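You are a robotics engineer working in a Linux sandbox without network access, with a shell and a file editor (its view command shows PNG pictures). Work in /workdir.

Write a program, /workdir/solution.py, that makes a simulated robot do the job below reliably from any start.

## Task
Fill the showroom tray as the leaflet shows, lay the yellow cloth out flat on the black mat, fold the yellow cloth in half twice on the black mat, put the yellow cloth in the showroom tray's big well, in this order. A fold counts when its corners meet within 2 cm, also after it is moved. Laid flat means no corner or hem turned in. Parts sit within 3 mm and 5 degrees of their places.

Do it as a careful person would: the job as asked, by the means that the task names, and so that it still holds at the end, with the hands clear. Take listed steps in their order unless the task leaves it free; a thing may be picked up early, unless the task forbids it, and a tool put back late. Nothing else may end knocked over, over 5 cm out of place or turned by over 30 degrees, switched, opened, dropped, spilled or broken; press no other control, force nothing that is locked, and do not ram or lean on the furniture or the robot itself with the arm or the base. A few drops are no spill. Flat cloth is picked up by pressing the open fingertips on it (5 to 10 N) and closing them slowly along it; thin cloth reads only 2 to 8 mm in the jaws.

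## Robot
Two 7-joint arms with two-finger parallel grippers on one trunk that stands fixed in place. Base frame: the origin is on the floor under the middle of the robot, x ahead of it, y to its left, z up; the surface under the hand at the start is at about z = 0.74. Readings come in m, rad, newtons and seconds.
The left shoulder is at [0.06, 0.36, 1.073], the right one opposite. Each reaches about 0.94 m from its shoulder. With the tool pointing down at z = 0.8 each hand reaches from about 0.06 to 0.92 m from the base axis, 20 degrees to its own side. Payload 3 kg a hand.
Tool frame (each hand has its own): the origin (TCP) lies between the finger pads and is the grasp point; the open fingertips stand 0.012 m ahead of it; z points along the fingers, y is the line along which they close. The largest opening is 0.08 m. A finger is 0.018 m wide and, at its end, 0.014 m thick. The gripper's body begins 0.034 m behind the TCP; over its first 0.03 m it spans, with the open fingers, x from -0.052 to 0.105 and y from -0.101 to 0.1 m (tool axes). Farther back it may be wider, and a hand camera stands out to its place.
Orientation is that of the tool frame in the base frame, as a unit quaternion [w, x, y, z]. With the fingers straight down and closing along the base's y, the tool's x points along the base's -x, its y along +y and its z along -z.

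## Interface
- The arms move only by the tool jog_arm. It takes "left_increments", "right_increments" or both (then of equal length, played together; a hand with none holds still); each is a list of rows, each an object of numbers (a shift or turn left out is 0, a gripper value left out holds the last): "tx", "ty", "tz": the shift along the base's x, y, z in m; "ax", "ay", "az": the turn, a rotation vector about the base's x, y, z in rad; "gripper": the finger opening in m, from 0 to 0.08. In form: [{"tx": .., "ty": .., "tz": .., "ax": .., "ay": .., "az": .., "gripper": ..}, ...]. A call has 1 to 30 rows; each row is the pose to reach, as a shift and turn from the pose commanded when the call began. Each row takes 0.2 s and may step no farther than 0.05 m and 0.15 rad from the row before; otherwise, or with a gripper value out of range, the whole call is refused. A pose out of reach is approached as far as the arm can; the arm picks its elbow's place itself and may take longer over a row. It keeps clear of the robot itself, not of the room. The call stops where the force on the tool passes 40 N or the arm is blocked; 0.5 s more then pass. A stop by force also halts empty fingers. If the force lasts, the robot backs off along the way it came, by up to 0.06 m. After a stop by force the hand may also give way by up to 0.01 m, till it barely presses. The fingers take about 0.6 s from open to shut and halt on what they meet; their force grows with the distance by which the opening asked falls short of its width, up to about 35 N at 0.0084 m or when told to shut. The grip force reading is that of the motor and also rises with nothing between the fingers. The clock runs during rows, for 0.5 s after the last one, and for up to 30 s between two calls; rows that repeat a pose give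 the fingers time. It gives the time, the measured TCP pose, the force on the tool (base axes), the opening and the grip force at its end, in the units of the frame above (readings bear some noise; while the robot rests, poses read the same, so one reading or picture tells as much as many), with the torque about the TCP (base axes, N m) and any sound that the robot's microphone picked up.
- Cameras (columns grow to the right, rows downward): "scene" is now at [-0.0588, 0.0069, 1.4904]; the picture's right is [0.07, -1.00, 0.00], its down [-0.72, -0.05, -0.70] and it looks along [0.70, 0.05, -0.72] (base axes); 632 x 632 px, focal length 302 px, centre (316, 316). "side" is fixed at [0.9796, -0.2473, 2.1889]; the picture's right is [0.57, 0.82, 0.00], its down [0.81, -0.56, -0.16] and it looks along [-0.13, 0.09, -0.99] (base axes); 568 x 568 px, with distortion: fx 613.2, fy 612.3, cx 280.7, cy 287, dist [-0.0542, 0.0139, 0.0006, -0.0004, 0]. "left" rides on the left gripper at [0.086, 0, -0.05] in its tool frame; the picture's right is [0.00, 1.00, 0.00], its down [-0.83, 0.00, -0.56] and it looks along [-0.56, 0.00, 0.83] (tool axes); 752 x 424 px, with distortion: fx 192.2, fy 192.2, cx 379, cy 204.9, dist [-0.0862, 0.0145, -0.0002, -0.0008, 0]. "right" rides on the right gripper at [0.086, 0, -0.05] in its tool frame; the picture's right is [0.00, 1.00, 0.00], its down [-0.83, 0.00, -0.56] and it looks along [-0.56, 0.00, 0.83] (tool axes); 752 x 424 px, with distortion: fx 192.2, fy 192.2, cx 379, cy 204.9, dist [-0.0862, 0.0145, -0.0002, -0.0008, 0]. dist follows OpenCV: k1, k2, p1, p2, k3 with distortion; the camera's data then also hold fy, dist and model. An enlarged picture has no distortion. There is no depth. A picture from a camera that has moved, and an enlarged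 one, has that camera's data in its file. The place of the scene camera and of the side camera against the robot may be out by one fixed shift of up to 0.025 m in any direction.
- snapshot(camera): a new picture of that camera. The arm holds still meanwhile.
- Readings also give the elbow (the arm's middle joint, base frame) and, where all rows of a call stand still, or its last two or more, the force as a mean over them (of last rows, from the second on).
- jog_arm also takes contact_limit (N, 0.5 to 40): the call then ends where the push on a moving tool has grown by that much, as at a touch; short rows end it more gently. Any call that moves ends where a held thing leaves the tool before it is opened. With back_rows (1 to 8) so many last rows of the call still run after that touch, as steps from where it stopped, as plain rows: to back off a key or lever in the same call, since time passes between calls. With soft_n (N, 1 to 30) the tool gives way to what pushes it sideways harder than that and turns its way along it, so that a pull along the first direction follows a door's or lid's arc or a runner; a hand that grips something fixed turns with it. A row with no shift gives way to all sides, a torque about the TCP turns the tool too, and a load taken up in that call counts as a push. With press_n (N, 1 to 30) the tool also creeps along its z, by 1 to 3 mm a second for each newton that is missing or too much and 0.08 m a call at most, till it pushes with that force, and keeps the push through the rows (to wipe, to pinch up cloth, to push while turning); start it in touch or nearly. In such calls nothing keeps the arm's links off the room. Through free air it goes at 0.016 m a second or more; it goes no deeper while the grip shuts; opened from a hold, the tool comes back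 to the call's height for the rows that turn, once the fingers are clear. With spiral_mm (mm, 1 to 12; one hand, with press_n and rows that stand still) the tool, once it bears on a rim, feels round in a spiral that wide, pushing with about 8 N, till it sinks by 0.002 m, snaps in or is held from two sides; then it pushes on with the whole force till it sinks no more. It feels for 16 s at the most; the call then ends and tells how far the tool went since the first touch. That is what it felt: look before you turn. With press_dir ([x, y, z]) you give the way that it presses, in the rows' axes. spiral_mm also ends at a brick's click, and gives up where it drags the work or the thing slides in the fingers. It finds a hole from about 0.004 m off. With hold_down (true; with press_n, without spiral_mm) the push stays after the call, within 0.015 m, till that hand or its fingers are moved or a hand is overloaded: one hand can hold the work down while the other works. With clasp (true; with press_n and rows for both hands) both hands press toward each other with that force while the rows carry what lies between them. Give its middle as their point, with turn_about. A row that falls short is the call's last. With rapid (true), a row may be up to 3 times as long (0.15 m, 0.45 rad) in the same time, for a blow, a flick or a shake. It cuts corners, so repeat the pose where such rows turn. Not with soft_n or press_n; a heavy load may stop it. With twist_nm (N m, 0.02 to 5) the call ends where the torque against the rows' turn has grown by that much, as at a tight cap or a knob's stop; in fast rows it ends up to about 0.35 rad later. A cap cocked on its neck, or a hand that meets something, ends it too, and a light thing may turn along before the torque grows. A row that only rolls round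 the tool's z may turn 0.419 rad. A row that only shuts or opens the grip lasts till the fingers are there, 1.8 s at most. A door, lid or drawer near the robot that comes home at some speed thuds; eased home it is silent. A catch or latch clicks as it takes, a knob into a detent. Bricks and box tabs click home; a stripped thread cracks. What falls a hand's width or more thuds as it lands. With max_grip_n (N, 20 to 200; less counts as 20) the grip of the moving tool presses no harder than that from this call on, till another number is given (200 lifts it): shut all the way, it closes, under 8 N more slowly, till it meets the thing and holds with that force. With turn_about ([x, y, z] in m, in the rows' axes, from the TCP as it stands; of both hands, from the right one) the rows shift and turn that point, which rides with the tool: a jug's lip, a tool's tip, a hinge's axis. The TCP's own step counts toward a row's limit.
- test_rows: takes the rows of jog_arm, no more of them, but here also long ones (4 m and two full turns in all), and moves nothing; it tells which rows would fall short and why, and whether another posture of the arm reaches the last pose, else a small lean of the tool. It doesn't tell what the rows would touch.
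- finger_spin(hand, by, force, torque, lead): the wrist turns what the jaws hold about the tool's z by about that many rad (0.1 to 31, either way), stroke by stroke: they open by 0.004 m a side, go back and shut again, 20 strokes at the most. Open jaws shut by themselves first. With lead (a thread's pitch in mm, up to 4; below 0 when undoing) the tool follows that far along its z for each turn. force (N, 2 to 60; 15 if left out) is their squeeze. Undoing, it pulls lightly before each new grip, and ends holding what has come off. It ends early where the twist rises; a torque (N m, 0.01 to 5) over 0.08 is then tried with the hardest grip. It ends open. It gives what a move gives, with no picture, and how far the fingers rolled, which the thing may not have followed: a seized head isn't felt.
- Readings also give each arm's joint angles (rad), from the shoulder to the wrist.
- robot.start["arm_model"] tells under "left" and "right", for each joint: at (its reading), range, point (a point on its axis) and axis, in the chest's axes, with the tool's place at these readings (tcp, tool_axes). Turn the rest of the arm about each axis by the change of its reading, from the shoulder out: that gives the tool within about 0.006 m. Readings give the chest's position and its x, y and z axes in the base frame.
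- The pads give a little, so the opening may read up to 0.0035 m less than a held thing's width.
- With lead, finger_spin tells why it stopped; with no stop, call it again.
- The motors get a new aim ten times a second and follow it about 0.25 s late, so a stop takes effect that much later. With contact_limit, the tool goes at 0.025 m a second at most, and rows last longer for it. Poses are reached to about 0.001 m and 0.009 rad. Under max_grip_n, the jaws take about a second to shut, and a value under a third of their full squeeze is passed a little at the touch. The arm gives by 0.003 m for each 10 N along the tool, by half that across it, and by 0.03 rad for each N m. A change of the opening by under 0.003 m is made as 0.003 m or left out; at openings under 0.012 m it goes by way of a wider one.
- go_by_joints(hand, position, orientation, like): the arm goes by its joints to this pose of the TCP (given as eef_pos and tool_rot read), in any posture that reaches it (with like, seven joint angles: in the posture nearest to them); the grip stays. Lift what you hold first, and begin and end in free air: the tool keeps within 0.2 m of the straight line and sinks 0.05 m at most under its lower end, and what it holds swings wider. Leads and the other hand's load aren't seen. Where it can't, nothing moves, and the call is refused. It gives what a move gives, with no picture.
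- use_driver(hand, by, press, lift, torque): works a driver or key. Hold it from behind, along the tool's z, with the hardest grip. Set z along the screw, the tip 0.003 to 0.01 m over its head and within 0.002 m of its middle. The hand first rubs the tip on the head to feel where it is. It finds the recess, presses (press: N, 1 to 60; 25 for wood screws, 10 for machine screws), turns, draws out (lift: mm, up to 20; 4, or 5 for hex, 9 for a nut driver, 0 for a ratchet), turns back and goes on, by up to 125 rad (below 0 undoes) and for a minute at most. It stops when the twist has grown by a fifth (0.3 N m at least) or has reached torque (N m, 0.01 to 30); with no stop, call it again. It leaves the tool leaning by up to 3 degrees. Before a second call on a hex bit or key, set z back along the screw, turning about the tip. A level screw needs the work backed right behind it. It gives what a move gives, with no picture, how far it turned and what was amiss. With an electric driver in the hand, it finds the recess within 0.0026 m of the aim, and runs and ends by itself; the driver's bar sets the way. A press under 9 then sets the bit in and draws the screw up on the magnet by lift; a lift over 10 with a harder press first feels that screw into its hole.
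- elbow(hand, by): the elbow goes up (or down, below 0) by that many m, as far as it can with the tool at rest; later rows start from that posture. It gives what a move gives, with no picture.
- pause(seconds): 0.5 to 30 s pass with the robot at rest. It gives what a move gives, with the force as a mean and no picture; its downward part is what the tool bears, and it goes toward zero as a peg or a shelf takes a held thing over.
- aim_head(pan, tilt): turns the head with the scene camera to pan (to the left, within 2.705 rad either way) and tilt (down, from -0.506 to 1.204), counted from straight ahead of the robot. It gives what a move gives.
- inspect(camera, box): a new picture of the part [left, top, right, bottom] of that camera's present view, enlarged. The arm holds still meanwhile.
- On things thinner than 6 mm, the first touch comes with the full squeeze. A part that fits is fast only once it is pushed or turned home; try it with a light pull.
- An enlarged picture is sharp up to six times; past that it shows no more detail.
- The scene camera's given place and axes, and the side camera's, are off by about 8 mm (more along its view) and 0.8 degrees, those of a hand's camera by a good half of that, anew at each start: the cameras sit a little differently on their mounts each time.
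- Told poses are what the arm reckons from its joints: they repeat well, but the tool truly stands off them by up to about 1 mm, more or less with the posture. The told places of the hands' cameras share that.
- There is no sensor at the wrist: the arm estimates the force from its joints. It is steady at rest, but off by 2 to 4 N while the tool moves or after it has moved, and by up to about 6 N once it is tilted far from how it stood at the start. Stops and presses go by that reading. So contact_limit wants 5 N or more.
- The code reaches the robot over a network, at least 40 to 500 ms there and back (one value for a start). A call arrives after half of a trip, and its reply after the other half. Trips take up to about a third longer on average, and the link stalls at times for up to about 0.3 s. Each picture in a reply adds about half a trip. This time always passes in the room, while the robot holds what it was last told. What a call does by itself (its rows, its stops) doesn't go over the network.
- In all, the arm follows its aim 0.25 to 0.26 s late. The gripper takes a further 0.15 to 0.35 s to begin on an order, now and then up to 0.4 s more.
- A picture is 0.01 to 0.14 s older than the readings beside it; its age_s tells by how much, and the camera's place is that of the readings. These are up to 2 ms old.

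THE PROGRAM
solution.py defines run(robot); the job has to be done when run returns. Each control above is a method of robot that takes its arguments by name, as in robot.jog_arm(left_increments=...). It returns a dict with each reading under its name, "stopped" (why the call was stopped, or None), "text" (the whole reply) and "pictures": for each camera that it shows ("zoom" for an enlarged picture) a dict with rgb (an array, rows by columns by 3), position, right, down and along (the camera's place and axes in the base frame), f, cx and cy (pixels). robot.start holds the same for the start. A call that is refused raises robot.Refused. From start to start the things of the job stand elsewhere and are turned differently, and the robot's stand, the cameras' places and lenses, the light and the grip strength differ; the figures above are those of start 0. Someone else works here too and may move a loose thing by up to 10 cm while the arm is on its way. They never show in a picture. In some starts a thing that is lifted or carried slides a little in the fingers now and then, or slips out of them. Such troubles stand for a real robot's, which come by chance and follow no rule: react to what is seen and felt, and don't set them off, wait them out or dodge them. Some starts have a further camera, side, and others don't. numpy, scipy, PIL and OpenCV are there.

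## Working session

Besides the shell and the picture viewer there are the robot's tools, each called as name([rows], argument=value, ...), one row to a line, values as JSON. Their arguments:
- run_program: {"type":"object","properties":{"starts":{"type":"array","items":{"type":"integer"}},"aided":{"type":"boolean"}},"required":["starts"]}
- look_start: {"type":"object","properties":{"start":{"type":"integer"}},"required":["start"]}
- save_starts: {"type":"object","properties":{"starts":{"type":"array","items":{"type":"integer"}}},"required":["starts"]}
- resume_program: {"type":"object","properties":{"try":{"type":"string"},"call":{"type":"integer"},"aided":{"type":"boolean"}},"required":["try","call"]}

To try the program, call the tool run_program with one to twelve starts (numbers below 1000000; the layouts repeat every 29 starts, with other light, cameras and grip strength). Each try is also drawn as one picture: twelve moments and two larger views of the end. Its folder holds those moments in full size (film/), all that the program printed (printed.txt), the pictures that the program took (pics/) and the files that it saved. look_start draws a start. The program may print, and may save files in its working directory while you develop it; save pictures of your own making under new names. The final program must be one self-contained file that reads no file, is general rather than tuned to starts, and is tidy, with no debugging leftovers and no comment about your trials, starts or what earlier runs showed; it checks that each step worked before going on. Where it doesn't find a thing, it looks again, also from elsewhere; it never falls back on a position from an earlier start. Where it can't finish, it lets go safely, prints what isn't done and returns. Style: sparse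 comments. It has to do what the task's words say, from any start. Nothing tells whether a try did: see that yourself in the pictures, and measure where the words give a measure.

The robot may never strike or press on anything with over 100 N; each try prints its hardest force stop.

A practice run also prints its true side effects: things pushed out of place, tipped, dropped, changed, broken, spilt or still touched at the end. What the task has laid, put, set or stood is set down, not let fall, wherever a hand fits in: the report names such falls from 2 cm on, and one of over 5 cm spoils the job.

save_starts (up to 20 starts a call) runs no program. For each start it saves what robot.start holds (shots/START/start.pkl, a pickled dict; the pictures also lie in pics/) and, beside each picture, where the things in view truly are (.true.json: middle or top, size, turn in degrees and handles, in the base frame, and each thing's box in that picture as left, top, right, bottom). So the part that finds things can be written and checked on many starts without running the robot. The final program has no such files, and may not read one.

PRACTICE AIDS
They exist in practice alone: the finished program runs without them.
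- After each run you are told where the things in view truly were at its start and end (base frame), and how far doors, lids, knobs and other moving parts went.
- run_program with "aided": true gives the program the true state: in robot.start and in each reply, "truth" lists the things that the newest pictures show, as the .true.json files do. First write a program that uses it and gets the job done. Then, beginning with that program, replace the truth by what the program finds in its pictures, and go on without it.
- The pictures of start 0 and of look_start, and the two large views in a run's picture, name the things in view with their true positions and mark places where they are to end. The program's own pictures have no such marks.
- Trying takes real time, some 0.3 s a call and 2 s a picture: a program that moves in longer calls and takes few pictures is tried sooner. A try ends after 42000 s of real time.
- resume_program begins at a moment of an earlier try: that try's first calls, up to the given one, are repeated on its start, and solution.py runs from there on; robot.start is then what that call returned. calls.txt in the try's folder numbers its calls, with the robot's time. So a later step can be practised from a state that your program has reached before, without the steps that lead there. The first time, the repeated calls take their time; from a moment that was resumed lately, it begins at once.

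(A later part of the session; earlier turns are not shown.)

```bash
cd /workdir && cat src/c_room.py
```

```text
# ---------------------------------------------------------------- what is where, and ways through it

STOCK = [(PACK, colour) for colour in ORDER] + [(WATCH, colour) for colour in ORDER] + \
    [(CHARGER, 'blue')] * 4 + [(BOTTLE, 'sky')]
LENS_PLACE = np.array([0.086, 0, -0.05])
LENS_AXIS = np.array([-0.56, 0, 0.83])


def lattice(xs, ys, zs):
    return np.array(list(itertools.product(xs, ys, zs)), float)


def walls(centre, half, radius, height):
    points = skin((*half, 0), radius)
    return np.unique(points[rim_distance(points[:, :2], half, radius) > -0.001], axis=0) + at(centre, height)


TRAY_SKIN = np.concatenate([lattice(np.linspace(-0.087, 0.25, 21), np.linspace(-0.168, 0.088, 16), [0]),
                            walls((0, 0), (0.087, 0.089), 0, 0.02), walls(RINGS[4], (0.017, 0.017), 0.017, 0.013),
                            *(walls(slot, (0.014, 0.022), 0, 0.013) for slot in SLOTS.values())])

# low and high corners of the boxes that make up one half of the hand, in its own frame
BODY = np.array([[[-0.052, 0, -0.126], [0.034, 0.101, -0.034]], [[0, 0, -0.086], [0.105, 0.028, -0.034]],
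                 [[-0.058, 0, -0.24], [0.058, 0.058, -0.105]]])
FINGER = np.array([[[-0.009, 0, -0.002], [0.009, 0.015, TIP]], [[-0.0105, 0, -0.016], [0.0105, 0.02, -0.002]],
                   [[-0.0105, 0, -0.034], [0.0105, 0.028, -0.016]]])
BODY_CORNERS = np.concatenate([lattice(box[:, 0], box[1, 1] * np.array([-1, 1]), box[:, 2]) for box in BODY])


def box_gap(points, low, high):
    gaps = [np.maximum(low[k] - points[..., k], points[..., k] - high[k]) for k in range(3)]
    return np.maximum(np.maximum(gaps[0], gaps[1]), gaps[2])


class Room:
    def __init__(self, rig):
        self.rig = rig
        self.table = 0.74
        self.tray = self.leaflet = self.mat = None
        self.parts = []

    # -- free space

    def on_mat(self, xy, margin=0.0):
        return self.mat is not None and rim_distance((at(xy, 0) - self.mat.pos) @ self.mat.rot[:, :2], MAT.half, 0) < margin

    def gaps(self, arm, poses, opening, parts, load=None):
        """For each pose, how far the hand and its load keep from each of the parts, and (None) from the rest."""
        poses = np.asarray(poses, float).reshape(-1, 6)
        rots, wrist = tool_rot(poses[:, 3:]), arm.wrist(poses)
        corners = poses[:, None, :3] + BODY_CORNERS @ rots.transpose(0, 2, 1)
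        planes = [(at((0, 0), self.table + 0.002), UP)] + [self.leaflet] * bool(self.leaflet)
        rest = np.min([np.minimum(((corners - point) @ normal).min(1), (wrist - point) @ normal - 0.07) - 0.005
                       for point, normal in planes], axis=0)
        skins = {part: part.world(part.kind.skin) for part in parts}
        skins[None] = self.tray.world(TRAY_SKIN) if self.tray else np.zeros((1, 3))
        low, high = poses[:, :3].min(0) - [0.25, 0.25, 0.12], poses[:, :3].max(0) + 0.25
        gaps = {}
        for owner, points in skins.items():
            points = points[((points > low) & (points < high)).all(1)]
            local = ((points - poses[:, None, :3]) @ rots).astype(np.float32)
            gap = np.linalg.norm(points[::4] - wrist[:, None], axis=-1).min(1, initial=1) - 0.07
            if load:
                gap = np.minimum(gap, box_gap((local - load.pos) @ load.rot, -load.kind.half, load.kind.half).min(1, initial=1))
            local[..., 1] = np.abs(local[..., 1])
            for box in np.r_[BODY, FINGER + [0, opening / 2, 0]].astype(np.float32):
                wide = 0.003 * bool(owner and owner.kind.tall and box[0, 2] < -0.05)
                gap = np.minimum(gap, box_gap(local, *box).min(1, initial=1) - wide)
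            gaps[owner] = gap
        gaps[None] = np.minimum(gaps[None], rest)
        return gaps

    def gap(self, arm, poses, opening, parts=None, load=None):
        apart = np.linalg.norm(np.reshape(poses, (-1, 6))[:, :2] - self.rig.other(arm).pos[:2], axis=1) - 0.24
        return np.min([apart, *self.gaps(arm, poses, opening, self.parts if parts is None else parts, load).values()], axis=0)

    def route(self, arm, start, end, heights, *shape):
        """Stops from over the start to over the end, at the first of these heights that has a free way."""
        vias = lattice(np.arange(0.55, 0.9, 0.05), (start[1] + end[1]) / 2 + np.arange(-0.25, 0.26, 0.05), [0])[:, :2]
        detour = np.linalg.norm(vias - start[:2], axis=1) + np.linalg.norm(vias - end[:2], axis=1)
        for z in heights:
            a, b = level(start, z), level(end, z)
            ways = [[a, b]]
            for via in vias[np.argsort(detour)][:25]:
                ways += [[a, np.r_[via, z, (a[3:] + b[3:]) / 2], b], [a, np.r_[via, a[2:]], np.r_[via, b[2:]], b]]
            needed = min(0.008, self.gap(arm, [a, b], *shape).min() - 0.001)
            spare = min(0.008, arm.slack([a, b]).min() - 0.002)
            if needed < 0.001:
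                continue
            for way in ways:
                poses = np.concatenate([np.linspace(p, q, 1 + row_count(q - p, 0.05)) for p, q in zip(way, way[1:])])
                if arm.slack(poses).min() >= spare and all(self.gap(arm, some, *shape).min() >= needed
                                                           for some in (poses[::5], poses)):
                    return way
        return None

    def travel(self, arm, end, opening=None):
        """Take the empty hand over everything to this pose."""
        self.untwist(arm)
        z = max(min(arm.pos[2], end[2]), self.table + 0.11)
        way = self.route(arm, arm.pose, end, (z, z + 0.05, z + 0.1), opening or arm.opening)
        if way is None:
            return False
        if arm.pos[2] < way[0][2] - 0.002:
            if not arm.go(way[0]):
                return False
        return arm.go(*way[1:-1], *([way[-1]] if end[2] < way[-1][2] - 0.002 else []), end, opening=opening)

    def untwist(self, arm):
        """Bring a shoulder that has wound itself up back into the plain posture."""
        if abs(arm.read('joint angles')[2]) > 1.2:
            high = level(arm.pose, max(arm.pos[2], self.table + 0.22))
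            arm.go(high)
            high[:2] = arm.shoulder[:2] + 0.62 * along(arm.azimuth(high))
            try:
                arm.settle(high)
            except self.rig.robot.Refused:
                pass

    def berth(self, arm):
        return np.array([0.6, 0.55 if arm.side > 0 else self.tray.pos[1] - 0.06, self.table + 0.24])

    def park(self, arm):
        end = np.r_[self.berth(arm), 0, 0, 0]
        end[3] = arm.azimuth(end) + arm.side * np.clip(arm.side * (arm.angles[0] - arm.azimuth(arm.pos)), 0, 4.5)
        if norm(arm.pos - end[:3]) > 0.02:
            self.travel(arm, end)

    # -- looking

    def aim(self, arm, target, eyes, opening=None, yaws=np.arange(24) * math.pi / 12):
        """Put the hand's camera at the first of these places from which it can face the target."""
        for eye in eyes:
            angles = lattice(yaws, (0, 0.2, 0.4, 0.6, 0.75), [0])
            rots = tool_rot(angles)
            poses = arm.unwrap(np.c_[eye - rots @ LENS_PLACE, angles])
            off = np.arccos(np.clip(rots @ LENS_AXIS @ unit(target - eye), -1, 1))
            good = (off < 0.3) & (arm.slack(poses) > 0.012) & (poses[:, 2] > self.table + 0.1) & \
                (self.gap(arm, poses, 0.08) > 0.008)
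            cost = np.where(good, off + 0.15 * np.abs(poses[:, 3] - arm.angles[0]), np.inf)
            if good.any() and self.travel(arm, poses[np.argmin(cost)], opening):
                return True
        return False

    def look_down(self, arm, spot, half, height=0.3):
        target = at(spot, self.table)
        back = at(unit(arm.shoulder[:2] - target[:2]), 0)
        if self.aim(arm, target, [target + height * UP + back * d for d in (0, 0.05, 0.1, 0.18, 0.26)], opening=0.08):
            return [arm.camera.zoom(cube(target, [half, half, 0]))]
        return []

    def find_tray(self):
        """Find the tray, and from several sides of it the right camera's mount error."""
        rig, arm = self.rig, self.rig.right
        balance(rig.head.whole or rig.head.snap())
        self.park(rig.left)
        for spot in ((0.74, -0.33), (0.72, -0.15), (0.6, -0.4), (0.7, 0.05)):
            self.aim(arm, at(spot, self.table), [at(spot, self.table + 0.32) - [0.1, 0, 0]])
            balance(arm.camera.snap())
            self.tray = find_tray(arm.camera.whole, self.table)
            if self.tray:
                break
        else:
            raise Trouble('the tray was not found')
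        self.tray.pos[2] = self.table + TRAY_FLOOR
        self.leaflet = self.tray.world([0.255, 0, 0]), self.tray.rot @ [-0.9, 0, 0.44]
        views = [arm.camera.whole]
        self.tray.pos[2] = self.touch(arm, self.tray.world([0, -0.02, 0]), self.tray.yaw - math.pi / 2)
        self.table = self.tray.pos[2] - TRAY_FLOOR
        row = self.tray.world(at((POCKETS['red'] + POCKETS['green']) / 2, 0))
        for turn, out in ((0, 0.03), (-1, 0.12), (-2, 0.12), (-2, -0.01), (-3, 0.1)):
            yaw = self.tray.yaw + turn * math.pi / 2
            eye = row + at(out * along(yaw), 0.18)
            if self.aim(arm, row, [eye - [back, 0, 0] for back in (0, 0.02, 0.05)], yaws=yaw + np.array([0, -0.3, 0.3])):
                views.append(arm.camera.zoom(self.tray.world(np.concatenate([e[0] for e in TRAY.edges])) +
                                             cube([0, 0, 0], 0.012)[:, None]))
        fit([self.tray], views, cameras=[arm.camera], reaches=(0.012, 0.012, 0.008, 0.005, 0.003, 0.002, 0.001, 0.001))
        if self.tray.support < 0.7:
            raise Trouble('the tray could not be measured')

    def touch(self, arm, spot, yaw):
        """The height of the surface at this spot, by feel."""
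        pose = arm.unwrap(np.r_[spot + (TIP + 0.035) * UP, yaw, 0, 0])
        self.travel(arm, pose, 0.04)
        arm.go(raised(pose, -0.027), speed=0.025, contact_limit=6)
        for _ in range(3):
            before = arm.pos[2]
            arm.grip(0.04, rows=6, press_n=6)
            if before - arm.pos[2] < 0.002:
                break
        height = arm.pos[2] - TIP
        arm.go(raised(pose, 0.05), opening=0.08)
        return height

    def find_leaflet(self):
        arm, views = self.rig.right, []
        for side in (-0.1, 0.02, -0.04, 0.1):
            if self.aim(arm, self.tray.world([0.1, side, 0]), [self.tray.world([0.1, side, 0.28])],
                        yaws=self.tray.yaw + np.array([-1.3, 1.3])):
                views.append(arm.camera.snap())
            found = len(views) > 1 and find_leaflet(views[-2:], self.tray, self.table)
            if found:
                self.leaflet = found
                return

    def survey(self, wanted):
        """Find the wanted parts afresh: first beside the tray, then all over the table."""
        right, left = self.rig.right, self.rig.left
        rounds = [[(right, (x, y)) for x, y in ((0.17, 0.17), (0.15, 0.3), (0.05, 0.31), (-0.04, 0.3), (-0.03, 0.17))],
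                  [(right, (x, y)) for x, y in ((0.07, 0.2), (0, 0), (0.17, -0.02), (0.07, -0.15))],
                  [(left, (x, y)) for x, y in ((0, 0.45), (0.18, 0.42), (0.1, 0.6))]]
        boxes = [((-0.13, 0.1), (0.3, 0.42)), ((-0.13, -0.3), (0.33, 0.45)), ((-0.13, -0.3), (0.36, 0.75))]
        wanted, views = list(wanted), []
        for stops, box in zip(rounds, boxes):
            if stops[0][0] is left:
                self.park(right)
            for arm, spot in stops:
                views += self.look_down(arm, self.tray.world(at(spot, 0))[:2], 0.11)
            if stops[0][0] is left:
                self.park(left)
            for kind, colour in dict.fromkeys(wanted):
                for part in find_parts(kind, colour, views, self.table, self.tray.pos[:2] + np.array(box),
                                       self.parts, wanted.count((kind, colour))):
                    self.parts.append(part)
                    wanted.remove((kind, colour))
            if not wanted:
                break
        fit([part for part in self.parts if not part.placed], views, self.parts, reaches=(0.003, 0.002, 0.001))
        return wanted

    def calibrate(self):
        """Find the mount errors of the head's and the left hand's cameras from the parts."""
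        rig = self.rig
        middle = np.mean([part.pos for part in self.parts], axis=0)
        self.park(rig.right)
        calibrate(rig.head, [rig.head.zoom([part.pos + cube([0, 0, 0], 0.04) for part in self.parts])],
                  self.parts, self.table)
        views = []
        target = at(middle[:2] + [-0.02, 0.06], self.table)
        for offset in ((-0.1, 0.1, 0.24), (0.02, 0.2, 0.22), (0, 0.04, 0.26)):
            back = at(unit(rig.left.shoulder[:2] - target[:2]), 0)
            if self.aim(rig.left, target, [target + offset + back * d for d in (0, 0.04, 0.08, 0.14)]):
                if not views:
                    balance(rig.left.camera.snap())
                views.append(rig.left.camera.zoom(cube(target, [0.12, 0.12, 0])))
        if views:
            calibrate(rig.left.camera, views, self.parts, self.table)
        self.park(rig.left)
```

```bash
cd /workdir && cat src/d_tray.py src/f_main.py
```

```text
# ---------------------------------------------------------------- filling the tray

PITCHES = np.array([0, 0.2, 0.35, 0.5, 0.65, 0.8])
IN_HAND = np.array([0.003, 0.0003, 0.003, 0.005, 0.1, 0.005])
LOOSE = np.array([0.01, 0.01, 0.003, 0.05, 0.05, 0.3])


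def turns_of(kind):
    return np.arange(24) * math.pi / 12 if kind.round else np.arange(4) * math.pi / 2


def span(kind, turn):
    """Width between the jaws when the hand is turned by this against the thing."""
    core = kind.half[:2] - kind.radius
    return 0.019 if kind is BOTTLE else round(2 * (kind.radius + core @ np.abs(along(turn))[::-1]), 4)


def hold_poses(arm, kind, pos, yaw):
    """Hand poses for an upright thing, by turn and pitch; low things are held clear of the pockets' rims."""
    turn, pitch = np.meshgrid(turns_of(kind), PITCHES, indexing='ij')
    if kind.tall:
        ahead, rise = 0 * pitch, kind.half[2] - (0.012 if kind is PACK else 0.007) + 0 * pitch
    else:
        ahead = 0.006 * pitch * np.cos(pitch) - TIP * np.sin(pitch)
        rise = kind.rim + 0.0008 - kind.half[2] + 0.009 * np.sin(pitch) + TIP * np.cos(pitch)
    yaw = yaw + turn
    return arm.unwrap(np.stack([pos[0] + ahead * np.cos(yaw), pos[1] + ahead * np.sin(yaw), pos[2] + rise,
                                yaw, pitch, 0 * yaw], -1))


def mismatch(part, goal):
    """Distance and turn of a part against its place."""
    period = {PACK: math.pi, WATCH: 2 * math.pi}.get(part.kind, 1e-9)
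    return norm(part.pos - goal.pos), abs(wrap(part.yaw - goal.yaw, period))


class Holds:
    """The ways in which a hand may hold a part at one place: their merits, and the loose parts in their way."""

    def __init__(self, room, arm, part, place, skew, margin, failed):
        self.arm, self.part, self.place, self.skew = arm, part, place, skew
        self.poses = poses = hold_poses(arm, part.kind, place.pos, place.yaw + skew)
        self.openings = np.array([span(part.kind, turn + skew) + margin for turn in turns_of(part.kind)])
        gaps = {}
        for opening in set(self.openings):
            rows = self.openings == opening
            for owner, gap in room.gaps(arm, poses[rows], opening, [p for p in room.parts if p is not part]).items():
                gaps.setdefault(owner, np.zeros(poses.shape[:2]))[rows] = gap.reshape(-1, len(PITCHES))
        slack = np.minimum(arm.slack(poses), arm.slack(raised(poses, 0.09)))
        slack[np.linalg.norm(poses[..., :2] - room.berth(room.rig.other(arm))[:2], axis=-1) < 0.26] = -1
        blocked = np.array([gap <= 0.002 for gap in gaps.values()])
        loose = np.array([owner is not None and not owner.placed for owner in gaps])
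        nearest = np.where(blocked, 0.008, list(gaps.values())).min(0, initial=0.008)
        merit = nearest + 0.3 * np.minimum(slack, 0.03) - 0.006 * PITCHES
        for other, pose in failed:
            if other is arm:
                merit -= 0.4 * (np.linalg.norm((poses - pose) * [1, 1, 1, 0.03, 0.03, 0], axis=-1) < 0.012)
        self.merit = np.where((slack > 0.004) & ~blocked[~loose].any(0), merit, -np.inf)
        self.owners, self.blocked = [owner for owner, free in zip(gaps, loose) if free], np.moveaxis(blocked[loose], 0, -1)

    def ways(self, put=None):
        """The best hold for each set of blockers, best first; with put, holds that serve at both places."""
        merit, blocked = self.merit[:, None], self.blocked[:, None]
        if put:
            index = np.arange(len(merit))
            alike = (index[:, None] - index) % {PACK: 2, WATCH: 4}.get(self.part.kind, 1) == 0
            swing = np.abs(self.poses[:, None, :, 3] - put.poses[..., 3])
            merit = np.where(alike[..., None], merit + put.merit - 0.001 * swing, -np.inf)
            blocked = blocked | put.blocked
        merit, ways = merit - blocked.sum(-1), {}
        for i, j, p in zip(*np.unravel_index(np.argsort(-merit, axis=None)[:np.isfinite(merit).sum()], merit.shape)):
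            crowd = tuple(itertools.compress(self.owners, blocked[i, j, p]))
            if crowd not in ways:
                hands = [(self.arm, holds.poses[k, p], holds.openings[k]) for holds, k in ((self, i), (put, j)) if holds]
                ways[crowd] = Move(merit[i, j, p], crowd, hands, self.arm, self.part, (i, p), self.skew,
                                   put and put.place)
            if not crowd:
                break
        return list(ways.values())

    def free(self, put=None):
        return next((move for move in self.ways(put) if not move.crowd), None)


Move = collections.namedtuple('Move', 'merit crowd hands arm part hold skew goal')


class Filler:
    def __init__(self, room):
        self.room, self.rig = room, room.rig
        tray = room.tray

        def place(kind, colour, xy):
            return Thing(kind, colour, tray.world(at(xy, kind.half[2])), tray.yaw - math.pi / 2)

        self.steps = [[place(CHARGER, 'blue', ring) for ring in RINGS[:4]],
                      [place(WATCH, colour, POCKETS[colour]) for colour in ORDER],
                      [place(PACK, colour, SLOTS[colour]) for colour in ORDER],
                      [place(BOTTLE, 'sky', RINGS[4])]]
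        self.yard = cv2.convexHull(np.array([part.pos[:2] for part in room.parts], np.float32))
        self.failed, self.checked = [], None

    # -- planning

    def final(self, place):
        return any(place in step for step in self.steps)

    def holds(self, arm, part, place=None, skew=0):
        return Holds(self.room, arm, part, place or part, skew, 0.006 if self.final(place) else 0.011, self.failed)

    def grips(self, part):
        """The holds of both hands; askew to the part's sides only where no square one reaches it."""
        for size in (0, 0.2, 0.4, 0.6):
            found = [self.holds(arm, part, skew=skew) for arm in self.rig.arms[::-1] for skew in {size, -size}]
            found = [holds for holds in found if np.isfinite(holds.merit).any()]
            if found or part.kind.round:
                return found
        return []

    def spots(self, part):
        """Free places, the best first: the big well for tall parts, else roomy ones on the table."""
        room, height = self.room, part.kind.half[2]
        low, high = self.yard.min((0, 1)), self.yard.max((0, 1))
        spots = [at(xy, room.table + height) for xy in
                 itertools.product(np.arange(low[0], high[0], 0.02), np.arange(low[1], high[1], 0.02))
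                 if cv2.pointPolygonTest(self.yard, tuple(map(float, xy)), True) > 0.01 and not room.on_mat(xy, 0.025)]
        spots += list(room.tray.world(lattice((-0.055, 0), (-0.055, 0, 0.055), [height])))
        others = [other for other in room.parts if other is not part]

        def merit(spot):
            far = [(norm((other.pos - spot)[:2]), other) for other in others]
            if min(d for d, _ in far) < 0.048 or norm(spot - part.pos) < 0.005:
                return -1
            clash = [d for d, other in far if not other.placed and other.kind.tall != part.kind.tall]
            return min(clash + [0.14]) + 0.3 * min(0.08, *(d for d, _ in far)) - 0.03 * norm(spot - part.pos) + \
                0.2 * (part.kind.tall and self.in_well(spot))

        return sorted((spot for spot in spots if merit(spot) > 0), key=merit, reverse=True)

    def in_well(self, pos):
        return np.abs((pos - self.room.tray.pos) @ self.room.tray.rot)[:2].max() < 0.085

    def aside(self, part, put=None, spared=()):
        """A move to a free spot, clear of the spared hand poses, from which the right hand gets the part (to put)."""
        right = self.rig.right
        yaws = [0.0] if part.kind.round else np.arange(0, math.pi * (1 + (part.kind is WATCH)), math.pi / 6)
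        for take in self.grips(part):
            moves, tried = [], set()
            for rank, spot in enumerate(self.spots(part) if take.free() else []):
                for place in (Thing(part.kind, part.colour, spot, yaw) for yaw in yaws):
                    if any(self.room.gaps(hand, pose, opening, [place])[place][0] < 0.006
                           for hand, pose, opening in spared):
                        continue
                    move = take.free(self.holds(take.arm, part, place, take.skew))
                    then = move and next(iter(self.holds(right, part, place).ways(put)), None)
                    if then and not (put and then.crowd):
                        moves.append(move._replace(merit=move.merit + max(then.merit, -0.01) - 0.0002 * rank))
                        tried.add(rank)
                if len(tried) >= (1 if self.in_well(spot) else 5):
                    break
            if moves:
                return max(moves, key=lambda move: move.merit)
        return None

    def clear(self, move, spared=(), depth=0):
        """A move that takes away one of the parts that block this one."""
        spared = [*spared, *move.hands]
        found = next(filter(None, (self.aside(blocker, spared=spared) for blocker in move.crowd)), None)
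        if found or depth > 1:
            return found
        ways = [way for blocker in move.crowd for take in self.grips(blocker) for way in take.ways()
                if way.crowd and move.part not in way.crowd]
        ways = sorted(ways, key=lambda way: -way.merit)[:3]
        return next(filter(None, (self.clear(way, spared, depth + 1) for way in ways)), None)

    def plan(self, goals):
        right, options = self.rig.right, []
        for part in self.room.parts:
            goal = next((goal for goal in goals if (goal.kind, goal.colour) == (part.kind, part.colour)), None)
            if goal and not part.placed:
                put = self.holds(right, part, goal)
                options += [(way.merit, way, None) for way in self.holds(right, part).ways(put)]
                options += [(way.merit - 1.1 - 0.3 * (way.arm is not right), way, put) for take in self.grips(part)
                            for way in take.ways()]
                options += [(way.merit - 3, way, None) for way in put.ways() if way.crowd]
        for _, way, put in sorted(options, key=lambda option: -option[0])[:25]:
            move = self.clear(way) if way.crowd else self.aside(way.part, put) if put else way
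            if move:
                return move
        moves = (self.aside(part) for part in self.room.parts
                 if part.kind.tall and not part.placed and not self.in_well(part.pos))
        return next((move for move in moves if move and self.in_well(move.goal.pos)), None)

    # -- looking

    def close_view(self, arm, part):
        return arm.camera.zoom(part.world(cube([0, 0, 0], part.kind.half + 0.012)))

    def read_button(self, watch):
        """Turn the watch head's frame so that its button is on the +x side."""
        room, arm = self.room, self.rig.right
        room.park(self.rig.left)
        sights = sorted(((side, swing) for side in (0, math.pi) for swing in (0, 0.5, -0.5)),
                        key=lambda s: abs(s[1]) + 0.5 * math.cos(watch.yaw + sum(s) - arm.azimuth(watch.pos)))
        for side, swing in sights:
            eye = watch.pos + at(0.15 * along(watch.yaw + side + swing), 0.17)
            line = np.linspace(watch.pos, eye, 40)[:20]
            if any(box_gap((line - part.pos) @ part.rot, -part.kind.half, part.kind.half).min() < 0.01
                   for part in room.parts if part.kind.tall):
                continue
            if not room.aim(arm, watch.pos, [eye]):
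                continue
            view, seen = self.close_view(arm, watch), copy.copy(watch)
            others = [part for part in room.parts if part is not watch]
            fit([seen], [view], others, reaches=(0.005, 0.003, 0.002, 0.001, 0.001))
            if seen.support < 0.4:
                return False
            side = button_side(view, seen, others)
            if side:
                watch.rot, watch.button_known = seen.rot @ rot_z(math.pi * (side < 0)), True
                return True
        return True

    def strays(self, arm):
        """The loose parts that the hand's camera should show, but that are no longer where they were."""
        room, view, gone = self.room, arm.camera.snap(), []
        for part in room.parts:
            others = [other for other in room.parts if other is not part]
            pixels = view.project(part.world(part.kind.skin))
            if part.placed or norm(part.pos - view.eye) > 0.3 or not view.sees(pixels, 5).all() or \
                    sample(hidden_mask(view, part, others), pixels).mean() > 0.25:
                continue
            for close in (False, True):
                seen = copy.copy(part)
                fit([seen], [self.close_view(arm, part) if close else view], others, reaches=(0.004, 0.002, 0.001))
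                if seen.support > 0.2 and norm(seen.pos - part.pos) < 0.006:
                    break
            else:
                gone.append(part)
        return gone

    def refind(self, parts):
        room = self.room
        room.parts = [part for part in room.parts if part not in parts]
        self.room.park(self.rig.left)
        missing = room.survey([(part.kind, part.colour) for part in parts])
        if missing:
            raise Trouble('not found: ' + ', '.join(str(Thing(kind, colour, UP)) for kind, colour in missing))

    # -- moving

    def carriage(self, move, start):
        """The lowest free way for the part, held at this pose, to its goal."""
        room, part, load = self.room, move.part, copy.copy(move.part)
        rot = tool_rot(start[3:])
        load.pos, load.rot = (part.pos - start[:3]) @ rot, rot.T @ part.rot
        heights = room.table + start[2] - part.pos[2] + part.kind.half[2] + np.array([0.02, 0.028, 0.037, 0.048, 0.07, 0.1])
        return room.route(move.arm, start, move.hands[1][1], heights, move.hands[1][2],
                          [other for other in room.parts if other is not part], load)

    def take(self, move):
        """Grip the part; tell the way to its goal if that worked."""
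        room, arm, part = self.room, move.arm, move.part
        _, pose, opening = move.hands[0]
        way = self.carriage(move, pose)
        if not way or not room.travel(arm, level(pose, room.table + 0.105), opening):
            note('no way', bool(way))
            self.failed += [(arm, pose), (arm, move.hands[1][1])][:2 - bool(way)]
            return None
        gone = [] if self.checked is part else self.strays(arm)
        before, others = part.pos, [other for other in room.parts if other is not part]
        fit([part], [self.close_view(arm, part)], others, reaches=(0.006, 0.004, 0.002, 0.001, 0.001))
        self.checked = part if gone else None
        if part.support < 0.35 or gone:
            note('gone', *gone, part.support)
            self.refind(set(gone) | ({part} if part.support < 0.35 else set()))
            return None
        if norm(part.pos - before) > 0.003:
            note('moved', part.pos - before)
            return None
        pose = hold_poses(arm, part.kind, part.pos, part.yaw + move.skew)[move.hold]
        if arm.go(level(pose, arm.pos[2] - 0.004), pose, speed=0.05, contact_limit=8):
            arm.grip(0.0, rows=1, max_grip_n=25)
            if span(part.kind, turns_of(part.kind)[move.hold[0]]) - 0.005 < arm.width < opening - 0.008:
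                return [level(pose, way[0][2]), *way[1:]]
            note('bad grip', arm.width)
        self.let_go(arm, opening)
        self.failed.append((arm, pose))
        self.refind([part])
        return None

    def let_go(self, arm, opening):
        arm.grip(opening, rows=3)
        for _ in range(3):
            if arm.go(raised(arm.pose, 0.02), level(arm.pose, max(self.room.table + 0.115, arm.pos[2] + 0.03)), speed=0.12):
                break

    def lower(self, arm, part, goal):
        """Bring the held part down into its place; tell by how much it stays too high."""
        seen, pose = copy.copy(part), arm.pose
        fit([seen], [self.close_view(arm, part)], play=IN_HAND, frame=arm.rot,
            reaches=(0.008, 0.006, 0.004, 0.002, 0.001, 0.001))
        note('in hand', part, seen, arm)
        slide = (seen.pos - part.pos) * (seen.support > 0.35)
        slide = slide * ramp(np.array([norm(slide[:2])] * 2 + [abs(slide[2]) / 2]), 0.002, 0.003)
        offset = (part.pos + slide - arm.pos) @ arm.rot * [1, 0, 1]
        lean = seen.rot[:, 2] @ at(along(pose[3]), 0)
        if abs(lean) > 0.14 and seen.support > 0.5 and arm.slack(pose + [0, 0, 0, 0, lean, 0]) > 0.006:
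            pose[4] += lean
        pose[:3] = goal.pos - tool_rot(pose[3:]) @ offset
        above = raised(pose, part.kind.rim + 0.003)
        if arm.go(level(pose, max(arm.pos[2] - 0.003, above[2])), above, speed=0.05, contact_limit=8):
            arm.go(pose, speed=0.012, contact_limit=7)
        note('lowered', part, arm.pos - pose[:3], arm.read('ft_force'))
        if self.final(goal) and arm.pos[2] - pose[2] > 0.0012:
            arm.grip(0.0, rows=2, press_n=8, press_dir=[0, 0, -1], spiral_mm=4)
            note('spiral', part, arm.pos - pose[:3], arm.read('ft_force'))
        return arm.pos[2] - pose[2]

    def make(self, move):
        room, arm, part, goal = self.room, move.arm, move.part, move.goal
        way = self.take(move)
        if not way:
            return
        width, offset, turn = arm.width, (part.pos - arm.pos) @ arm.rot, arm.rot.T @ part.rot
        arrived = arm.go(way[0], speed=0.06) and arm.go(*way[1:], speed=0.12)
        part.pos, part.rot, part.sunk = arm.pos + arm.rot @ offset, arm.rot @ turn, 0.0
        if not arrived or arm.width < width - 0.005:
            note('carry failed', part, arm.width, self.rig.last['stopped'])
            if not arm.lost and arm.width > width - 0.005:
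                arm.go(raised(arm.pose, room.table + part.kind.half[2] - part.pos[2]), speed=0.03, contact_limit=7)
                self.failed.append((arm, move.hands[1][1]))
            self.let_go(arm, move.hands[0][2])
            self.refind([part])
            return
        proud = self.lower(arm, part, goal)
        self.let_go(arm, max(width + 0.008, move.hands[1][2]))
        part.pos, part.rot = goal.pos.copy(), goal.rot @ rot_z(move.skew / 2)
        part.sunk = (room.tray.pos[2] + part.kind.rim + 0.001) * self.final(goal)
        fit([part], [self.close_view(arm, part)], room.parts, reaches=(0.006, 0.005, 0.003, 0.002, 0.001, 0.001))
        note('set down', part, goal, mismatch(part, goal))
        off, turned = mismatch(part, goal)
        if part.support < 0.3:
            self.refind([part])
        elif self.final(goal) and off < (0.0025 if proud < 0.0012 else 0.0015) and turned < 0.07:
            part.placed = goal

    def fill(self):
        room, rig = self.room, self.rig
        for _ in range(32):
            filled = [part.placed for part in room.parts]
            goals = next(filter(None, ([goal for goal in step if goal not in filled] for step in self.steps)), None)
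            if not goals:
                return
            if goals[0].kind is WATCH:
                lost = [part for part in room.parts if part.kind is WATCH and not part.button_known and
                        not self.read_button(part)]
                if lost:
                    self.refind(lost)
                    continue
            move = self.plan(goals)
            if move is None:
                raise Trouble(f'no way to get at the {goals[0]}')
            room.park(rig.other(move.arm))
            note('move', move)
            self.make(move)
        raise Trouble('the tray is not filled')


# ---------------------------------------------------------------- the job

def fill_tray(room):
    room.find_tray()
    room.find_leaflet()
    missing = room.survey(STOCK)
    if missing:
        raise Trouble('not all parts were found')
    room.calibrate()
    Filler(room).fill()
```

```bash
cd /workdir && cat dev/mk.sh dev/m_tray.py dev/dbg.py dev/hooks.py dev/off.py dev/vw.py dev/t5.py dev/t14.py; ls runs
```

```text
#!/bin/bash
cd /workdir; cat src/*.py dev/dbg.py dev/hooks.py dev/$1.py > solution.py; python3 -m py_compile solution.py; date

def job(robot):
    room = Room(Rig(robot))
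    room.find_tray(); print('tray', room.tray.pos, room.tray.yaw, room.tray.support, room.rig.right.camera.mount * 1000, robot.t)
    room.find_leaflet(); print('leaflet', room.leaflet, robot.t)
    print('missing', room.survey(STOCK), robot.t)
    room.calibrate(); print('mounts', room.rig.left.camera.mount * 1000, room.rig.head.mount * 1000, robot.t)
    Filler(room).fill()
    print('FILLED')
def run(robot): guarded(robot, job)


# ---- practice helpers
import pickle
np.set_printoptions(precision=4, suppress=True, linewidth=170)
def truth(reply, name):
    return [t for t in reply.get('truth', []) if name in t['name']]
def say(tag, arm):
    print(tag, arm.rig.last['time_s'], arm.pos, np.round(arm.angles, 2), 'F', arm.read('ft_force'), 'w', arm.width, arm.rig.last['stopped'])
class Spy:
    """Keeps the newest truth."""
    def __init__(s, robot):
        s._r = robot; s.cloth = None; s.things = []; s.t = 0
        s._see(robot.start)
    def _see(s, r):
        if isinstance(r, dict) and r.get('time_s'): s.t = r['time_s']
        if isinstance(r, dict) and r.get('truth') and r.get('pictures'):
            s.things = r['truth']
            c = truth(r, 'cloth')
            if c: s.cloth = c[0]
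    def __getattr__(s, k):
        v = getattr(s._r, k)
        if k in ('start', 'Refused'): return v
        def f(**kw):
            r = v(**kw); s._see(r)
            if k in ('jog_arm', 'go_by_joints', 'elbow'):
                ex = [l for l in r['text'].split('\n') if not l.startswith(('left_', 'right_', 'time_s', 'chest', 'head pan', 'left joints allow', 'right joints allow'))]
                if ex: print('   [%s]' % r['time_s'], ' | '.join(ex)[:300])
            return r
        return f
    def own(s): return np.array(s.cloth['own_corners'])
    def tell(s, tag): print(tag, s.cloth['own_corners'], s.cloth['lies_open'], s.cloth['top_z'])
def pack_view(v, things=None):
    d = {k: x for k, x in vars(v).items() if k not in ('camera', 'tints', 'rgb', 'hidden')}
    d['png'] = cv2.imencode('.png', v.rgb)[1]; d['name'] = v.camera.name; d['mount'] = v.camera.mount.copy(); d['gain'] = v.camera.gain.copy(); d['things'] = things
    return d

VIEWS = []; SPY = []
def _hook(name):
    plain = getattr(Camera, name)
    def f(self, *a, **k):
        v = plain(self, *a, **k)
        import inspect as _i
        VIEWS.append((_i.stack()[1].function + '/' + _i.stack()[2].function + '@%.0f' % SPY[0].t, pack_view(v, SPY[0].things)))
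        return v
    setattr(Camera, name, f)
_hook('snap'); _hook('zoom')
def true_of(part):
    c = [t for t in SPY[0].things if t['name'].endswith(part.kind.name) and (part.colour not in ORDER or t['name'].startswith(part.colour))]
    return min(c, key=lambda t: norm(np.array(t['centre']) - part.pos)) if c else None
def vs(part):
    t = true_of(part)
    if not t: return 'no truth s%.2f' % part.support
    return 'err %s yaw %.0f tilt %.0f/%s s%.2f' % (np.round((part.pos - t['centre']) * 1000, 1), 0 if part.kind.round else math.degrees(wrap(part.yaw - math.radians(t['yaw']))), math.degrees(math.acos(min(1, part.rot[2, 2]))), t.get('tilt'), part.support)
def note(tag, *a):
    t = '%.0f' % SPY[0].t
    if tag == 'move':
        m = a[0]
        print(t, 'MOVE', m.arm.name, m.part, m.part.pos[:2], 'yaw %.1f' % m.hands[0][1][3], 'pitch', PITCHES[m.hold[1]], '->', m.hands[1][1][:4])
    elif tag == 'in hand':
        print(t, '  hand: shift', np.round((a[1].pos - a[0].pos) @ a[2].rot * 1000, 1), vs(a[1]), 'w', a[2].width, 'TRUE slide', true_of(a[0]) and np.round((true_of(a[0])['centre'] - a[0].pos) * 1000))
    elif tag == 'set down':
        tr = true_of(a[0])
        print(t, '  down:', np.round(np.array(a[2]) * [1000, 57], 1), vs(a[0]), 'true-goal', tr and np.round((tr['centre'] - a[1].pos) * 1000, 1), tr and tr['yaw'])
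    else:
        print(t, ' ', tag, *a)
def guarded(robot, job):
    import sys, traceback
    robot = Spy(robot); SPY.append(robot); out = sys.stdout; sys.stdout = open('log.txt', 'w', buffering=1); end = 'ok'
    try:
        end = job(robot)
    except Exception as e:
        traceback.print_exc(file=sys.stdout); end = repr(e)[:200]
    sys.stdout = out; print(end)
    pickle.dump(VIEWS, open('views.pkl', 'wb'))
import json,glob,sys,pickle,os,time
sys.path.insert(0,'/workdir')
for _f in sorted(glob.glob('/workdir/src/*.py')): exec(compile(open(_f).read(),_f,'exec'))
from dev.mont import mont
from dev.truth import things as true_things
np.set_printoptions(precision=4,suppress=True,linewidth=170)
class FakeCam:
    def __init__(s,name): s.name=name; s.mount=np.zeros(6); s.gain=np.ones(3); s.arm=None if name=='scene' else name
def unpack(d,cams):
    v=View.__new__(View); vars(v).update({k:x for k,x in d.items() if k not in('png','name','mount','gain')})
    v.rgb=cv2.imdecode(d['png'],1); v.tints={}
    v.camera=cams.setdefault(d['name'],FakeCam(d['name'])); v.saved=(d['mount'],d['gain']); return v
def views_of(run):
    cams={}
    return [(t,unpack(d,cams)) for t,d in pickle.load(open(f'/workdir/runs/{run}/views.pkl','rb'))],cams
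def draw(v,things,crop=None):
    im=v.rgb[...,::-1].copy(); S=16
    for t in things:
        for pts in [e[0] for e in t.kind.edges]+t.kind.bodies[1:]:
            h=cv2.convexHull((v.project(t.world(pts))*S).astype(np.int32)); cv2.polylines(im,[h],True,(0,255,255),1,cv2.LINE_AA,4)
    c=cv2.findContours(hand_mask(v),0,1)[0]; cv2.drawContours(im,c,-1,(255,0,255),1)
    return im
KINDS={'pack':PACK,'head':WATCH,'charger':CHARGER,'bottle':BOTTLE}
def truth_parts(ts):
    out=[]
    for t in ts:
        k=KINDS.get(t['name'].split()[-1])
        if k:
            p=np.array(t['centre']); 
            if t.get('tilt',0)==0 and abs(p[2]-0.74-k.half[2])<0.0011: p[2]=0.74+k.half[2]
            out.append(Thing(k,{CHARGER:'blue',BOTTLE:'sky'}.get(k,t['name'].split()[0]),p,math.radians(t['yaw'])))
    return out
# vw.py RUN t0 t1 [filter] [cols] [w]
exec(open('/workdir/dev/off.py').read())
run=glob.glob('/workdir/runs/'+sys.argv[1]+'*')[0].split('/')[-1] if not os.path.isdir('/workdir/runs/'+sys.argv[1]) else sys.argv[1]
V,cams=views_of(run); ims=[]
for k,(t,v) in enumerate(V):
    T=float(t.split('@')[1])
    if float(sys.argv[2])<=T<=float(sys.argv[3]) and (len(sys.argv)<5 or sys.argv[4] in t):
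        im=v.rgb[...,::-1].copy(); cv2.putText(im,f'{k} {t}',(5,25),0,0.8,(0,0,255),2); ims.append(im)
mont(ims,'/workdir/tmp/m1.png',int(sys.argv[5]) if len(sys.argv)>5 else 3,int(sys.argv[6]) if len(sys.argv)>6 else 440); print(len(ims))
exec(open('/workdir/dev/off.py').read())
ims=[]
def near(p,T): return min((t for t in T if t.kind is p.kind and t.colour==p.colour),key=lambda t:norm(t.pos-p.pos))
def cmp(p,T):
    t=near(p,T)
    return '%s%s %.1f/%.0f .%02d'%(p.colour[0],p.kind.name[0],1000*norm((t.pos-p.pos)[:2]),0 if p.kind.round else math.degrees(wrap(p.yaw-t.yaw,math.pi)),p.support*100)
for r in sorted(glob.glob('runs/015*')):
    t0=time.time()
    V,c=views_of(r[5:]); s=int(r.split('start')[1]); T=true_things(s); TP=truth_parts(T)
    lv=[v for t,v in V if t=='left']; hv=[v for t,v in V if t=='scene']
    balance(V[0][1]); balance(lv[0]); balance(hv[0])
    tray=find_tray(V[0][1],0.74)
    tv=[v for t,v in V if v.camera.name=='right']
    fit([tray],tv,play=UPRIGHT,cameras=[c['right']],reaches=(.012,.008,.005,.003,.002,.001,.001))
    well=np.array([t for t in T if 'well' in t['name']][0]['top'])
    sv=[v for t,v in V if t=='survey']; table=tray.pos[2]-TRAY_FLOOR
    box=(tray.pos[:2]+[-.15,.1],tray.pos[:2]+[.32,.45]); P=[]
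    for kind,col,n in [(PACK,k,1) for k in ORDER]+[(WATCH,k,1) for k in ORDER]+[(CHARGER,'blue',4),(BOTTLE,'sky',1)]:
        P+=find_parts(kind,col,sv,table,box,P,n)
    fit(P,sv,P,reaches=(.003,.002,.001))
    print(s,len(P),'; '.join(cmp(p,TP) for p in P),(tray.pos-well)*1000,round(tray.yaw,4))
    print('   ',calibrate(c['left'],lv,P,table),calibrate(c['scene'],hv,P,table),c['left'].mount*1000,c['scene'].mount*1000,round(time.time()-t0,1))
    for p in P:
        if p.kind is not WATCH: continue
        t=near(p,TP); 
        if abs(wrap(p.yaw-t.yaw))>2: p.rot=p.rot@rot_z(math.pi)
        best=max([v for t,v in V],key=lambda v:(unit(v.eye-p.pos)@p.rot[:,0])*v.focal[0]/norm(v.eye-p.pos)*v.sees(v.project(p.pos)))
        g=np.stack(np.broadcast_arrays(0.016,np.linspace(-.02,.02,200)[None],np.linspace(.008,-.008,80)[:,None]),-1)
        ims.append(sample(best.rgb,best.project(p.world(g)))[...,::-1].copy())
mont(ims,'tmp/m1.png',8,200)
# true offsets in the tool frame at in-hand pictures
exec(open('/workdir/dev/off.py').read())
for run in sys.argv[1:]:
    V,cams=views_of(run.split('/')[-1]); out=[]
    for k,(t,v) in enumerate(V):
        if 'in_hand' in t:
            pos,rot,w=v.hands[v.camera.name]
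            c=min((x for x in v.things if 'centre' in x),key=lambda x:norm(np.array(x['centre'])-pos))
            out.append('%s %s %s t%s'%(t.split('@')[1],c['name'].split()[-1][:3],np.round((c['centre']-pos)@rot*1000).astype(int),c.get('tilt')))
    print(run); print(' | '.join(out[:26]))
003_start0
004_start0
005_start0
006_start16
006_start24
007_start24
008_start24
009_start24
010_start24
011_start24
012_start24
013_start24
014_start0
015_start31
015_start32
015_start34
015_start37
015_start40
015_start45
015_start53
015_start57
016_start20
017_start36
017_start39
017_start44
017_start46
017_start49
017_start60
018_start65
018_start68
018_start73
018_start75
018_start89
```

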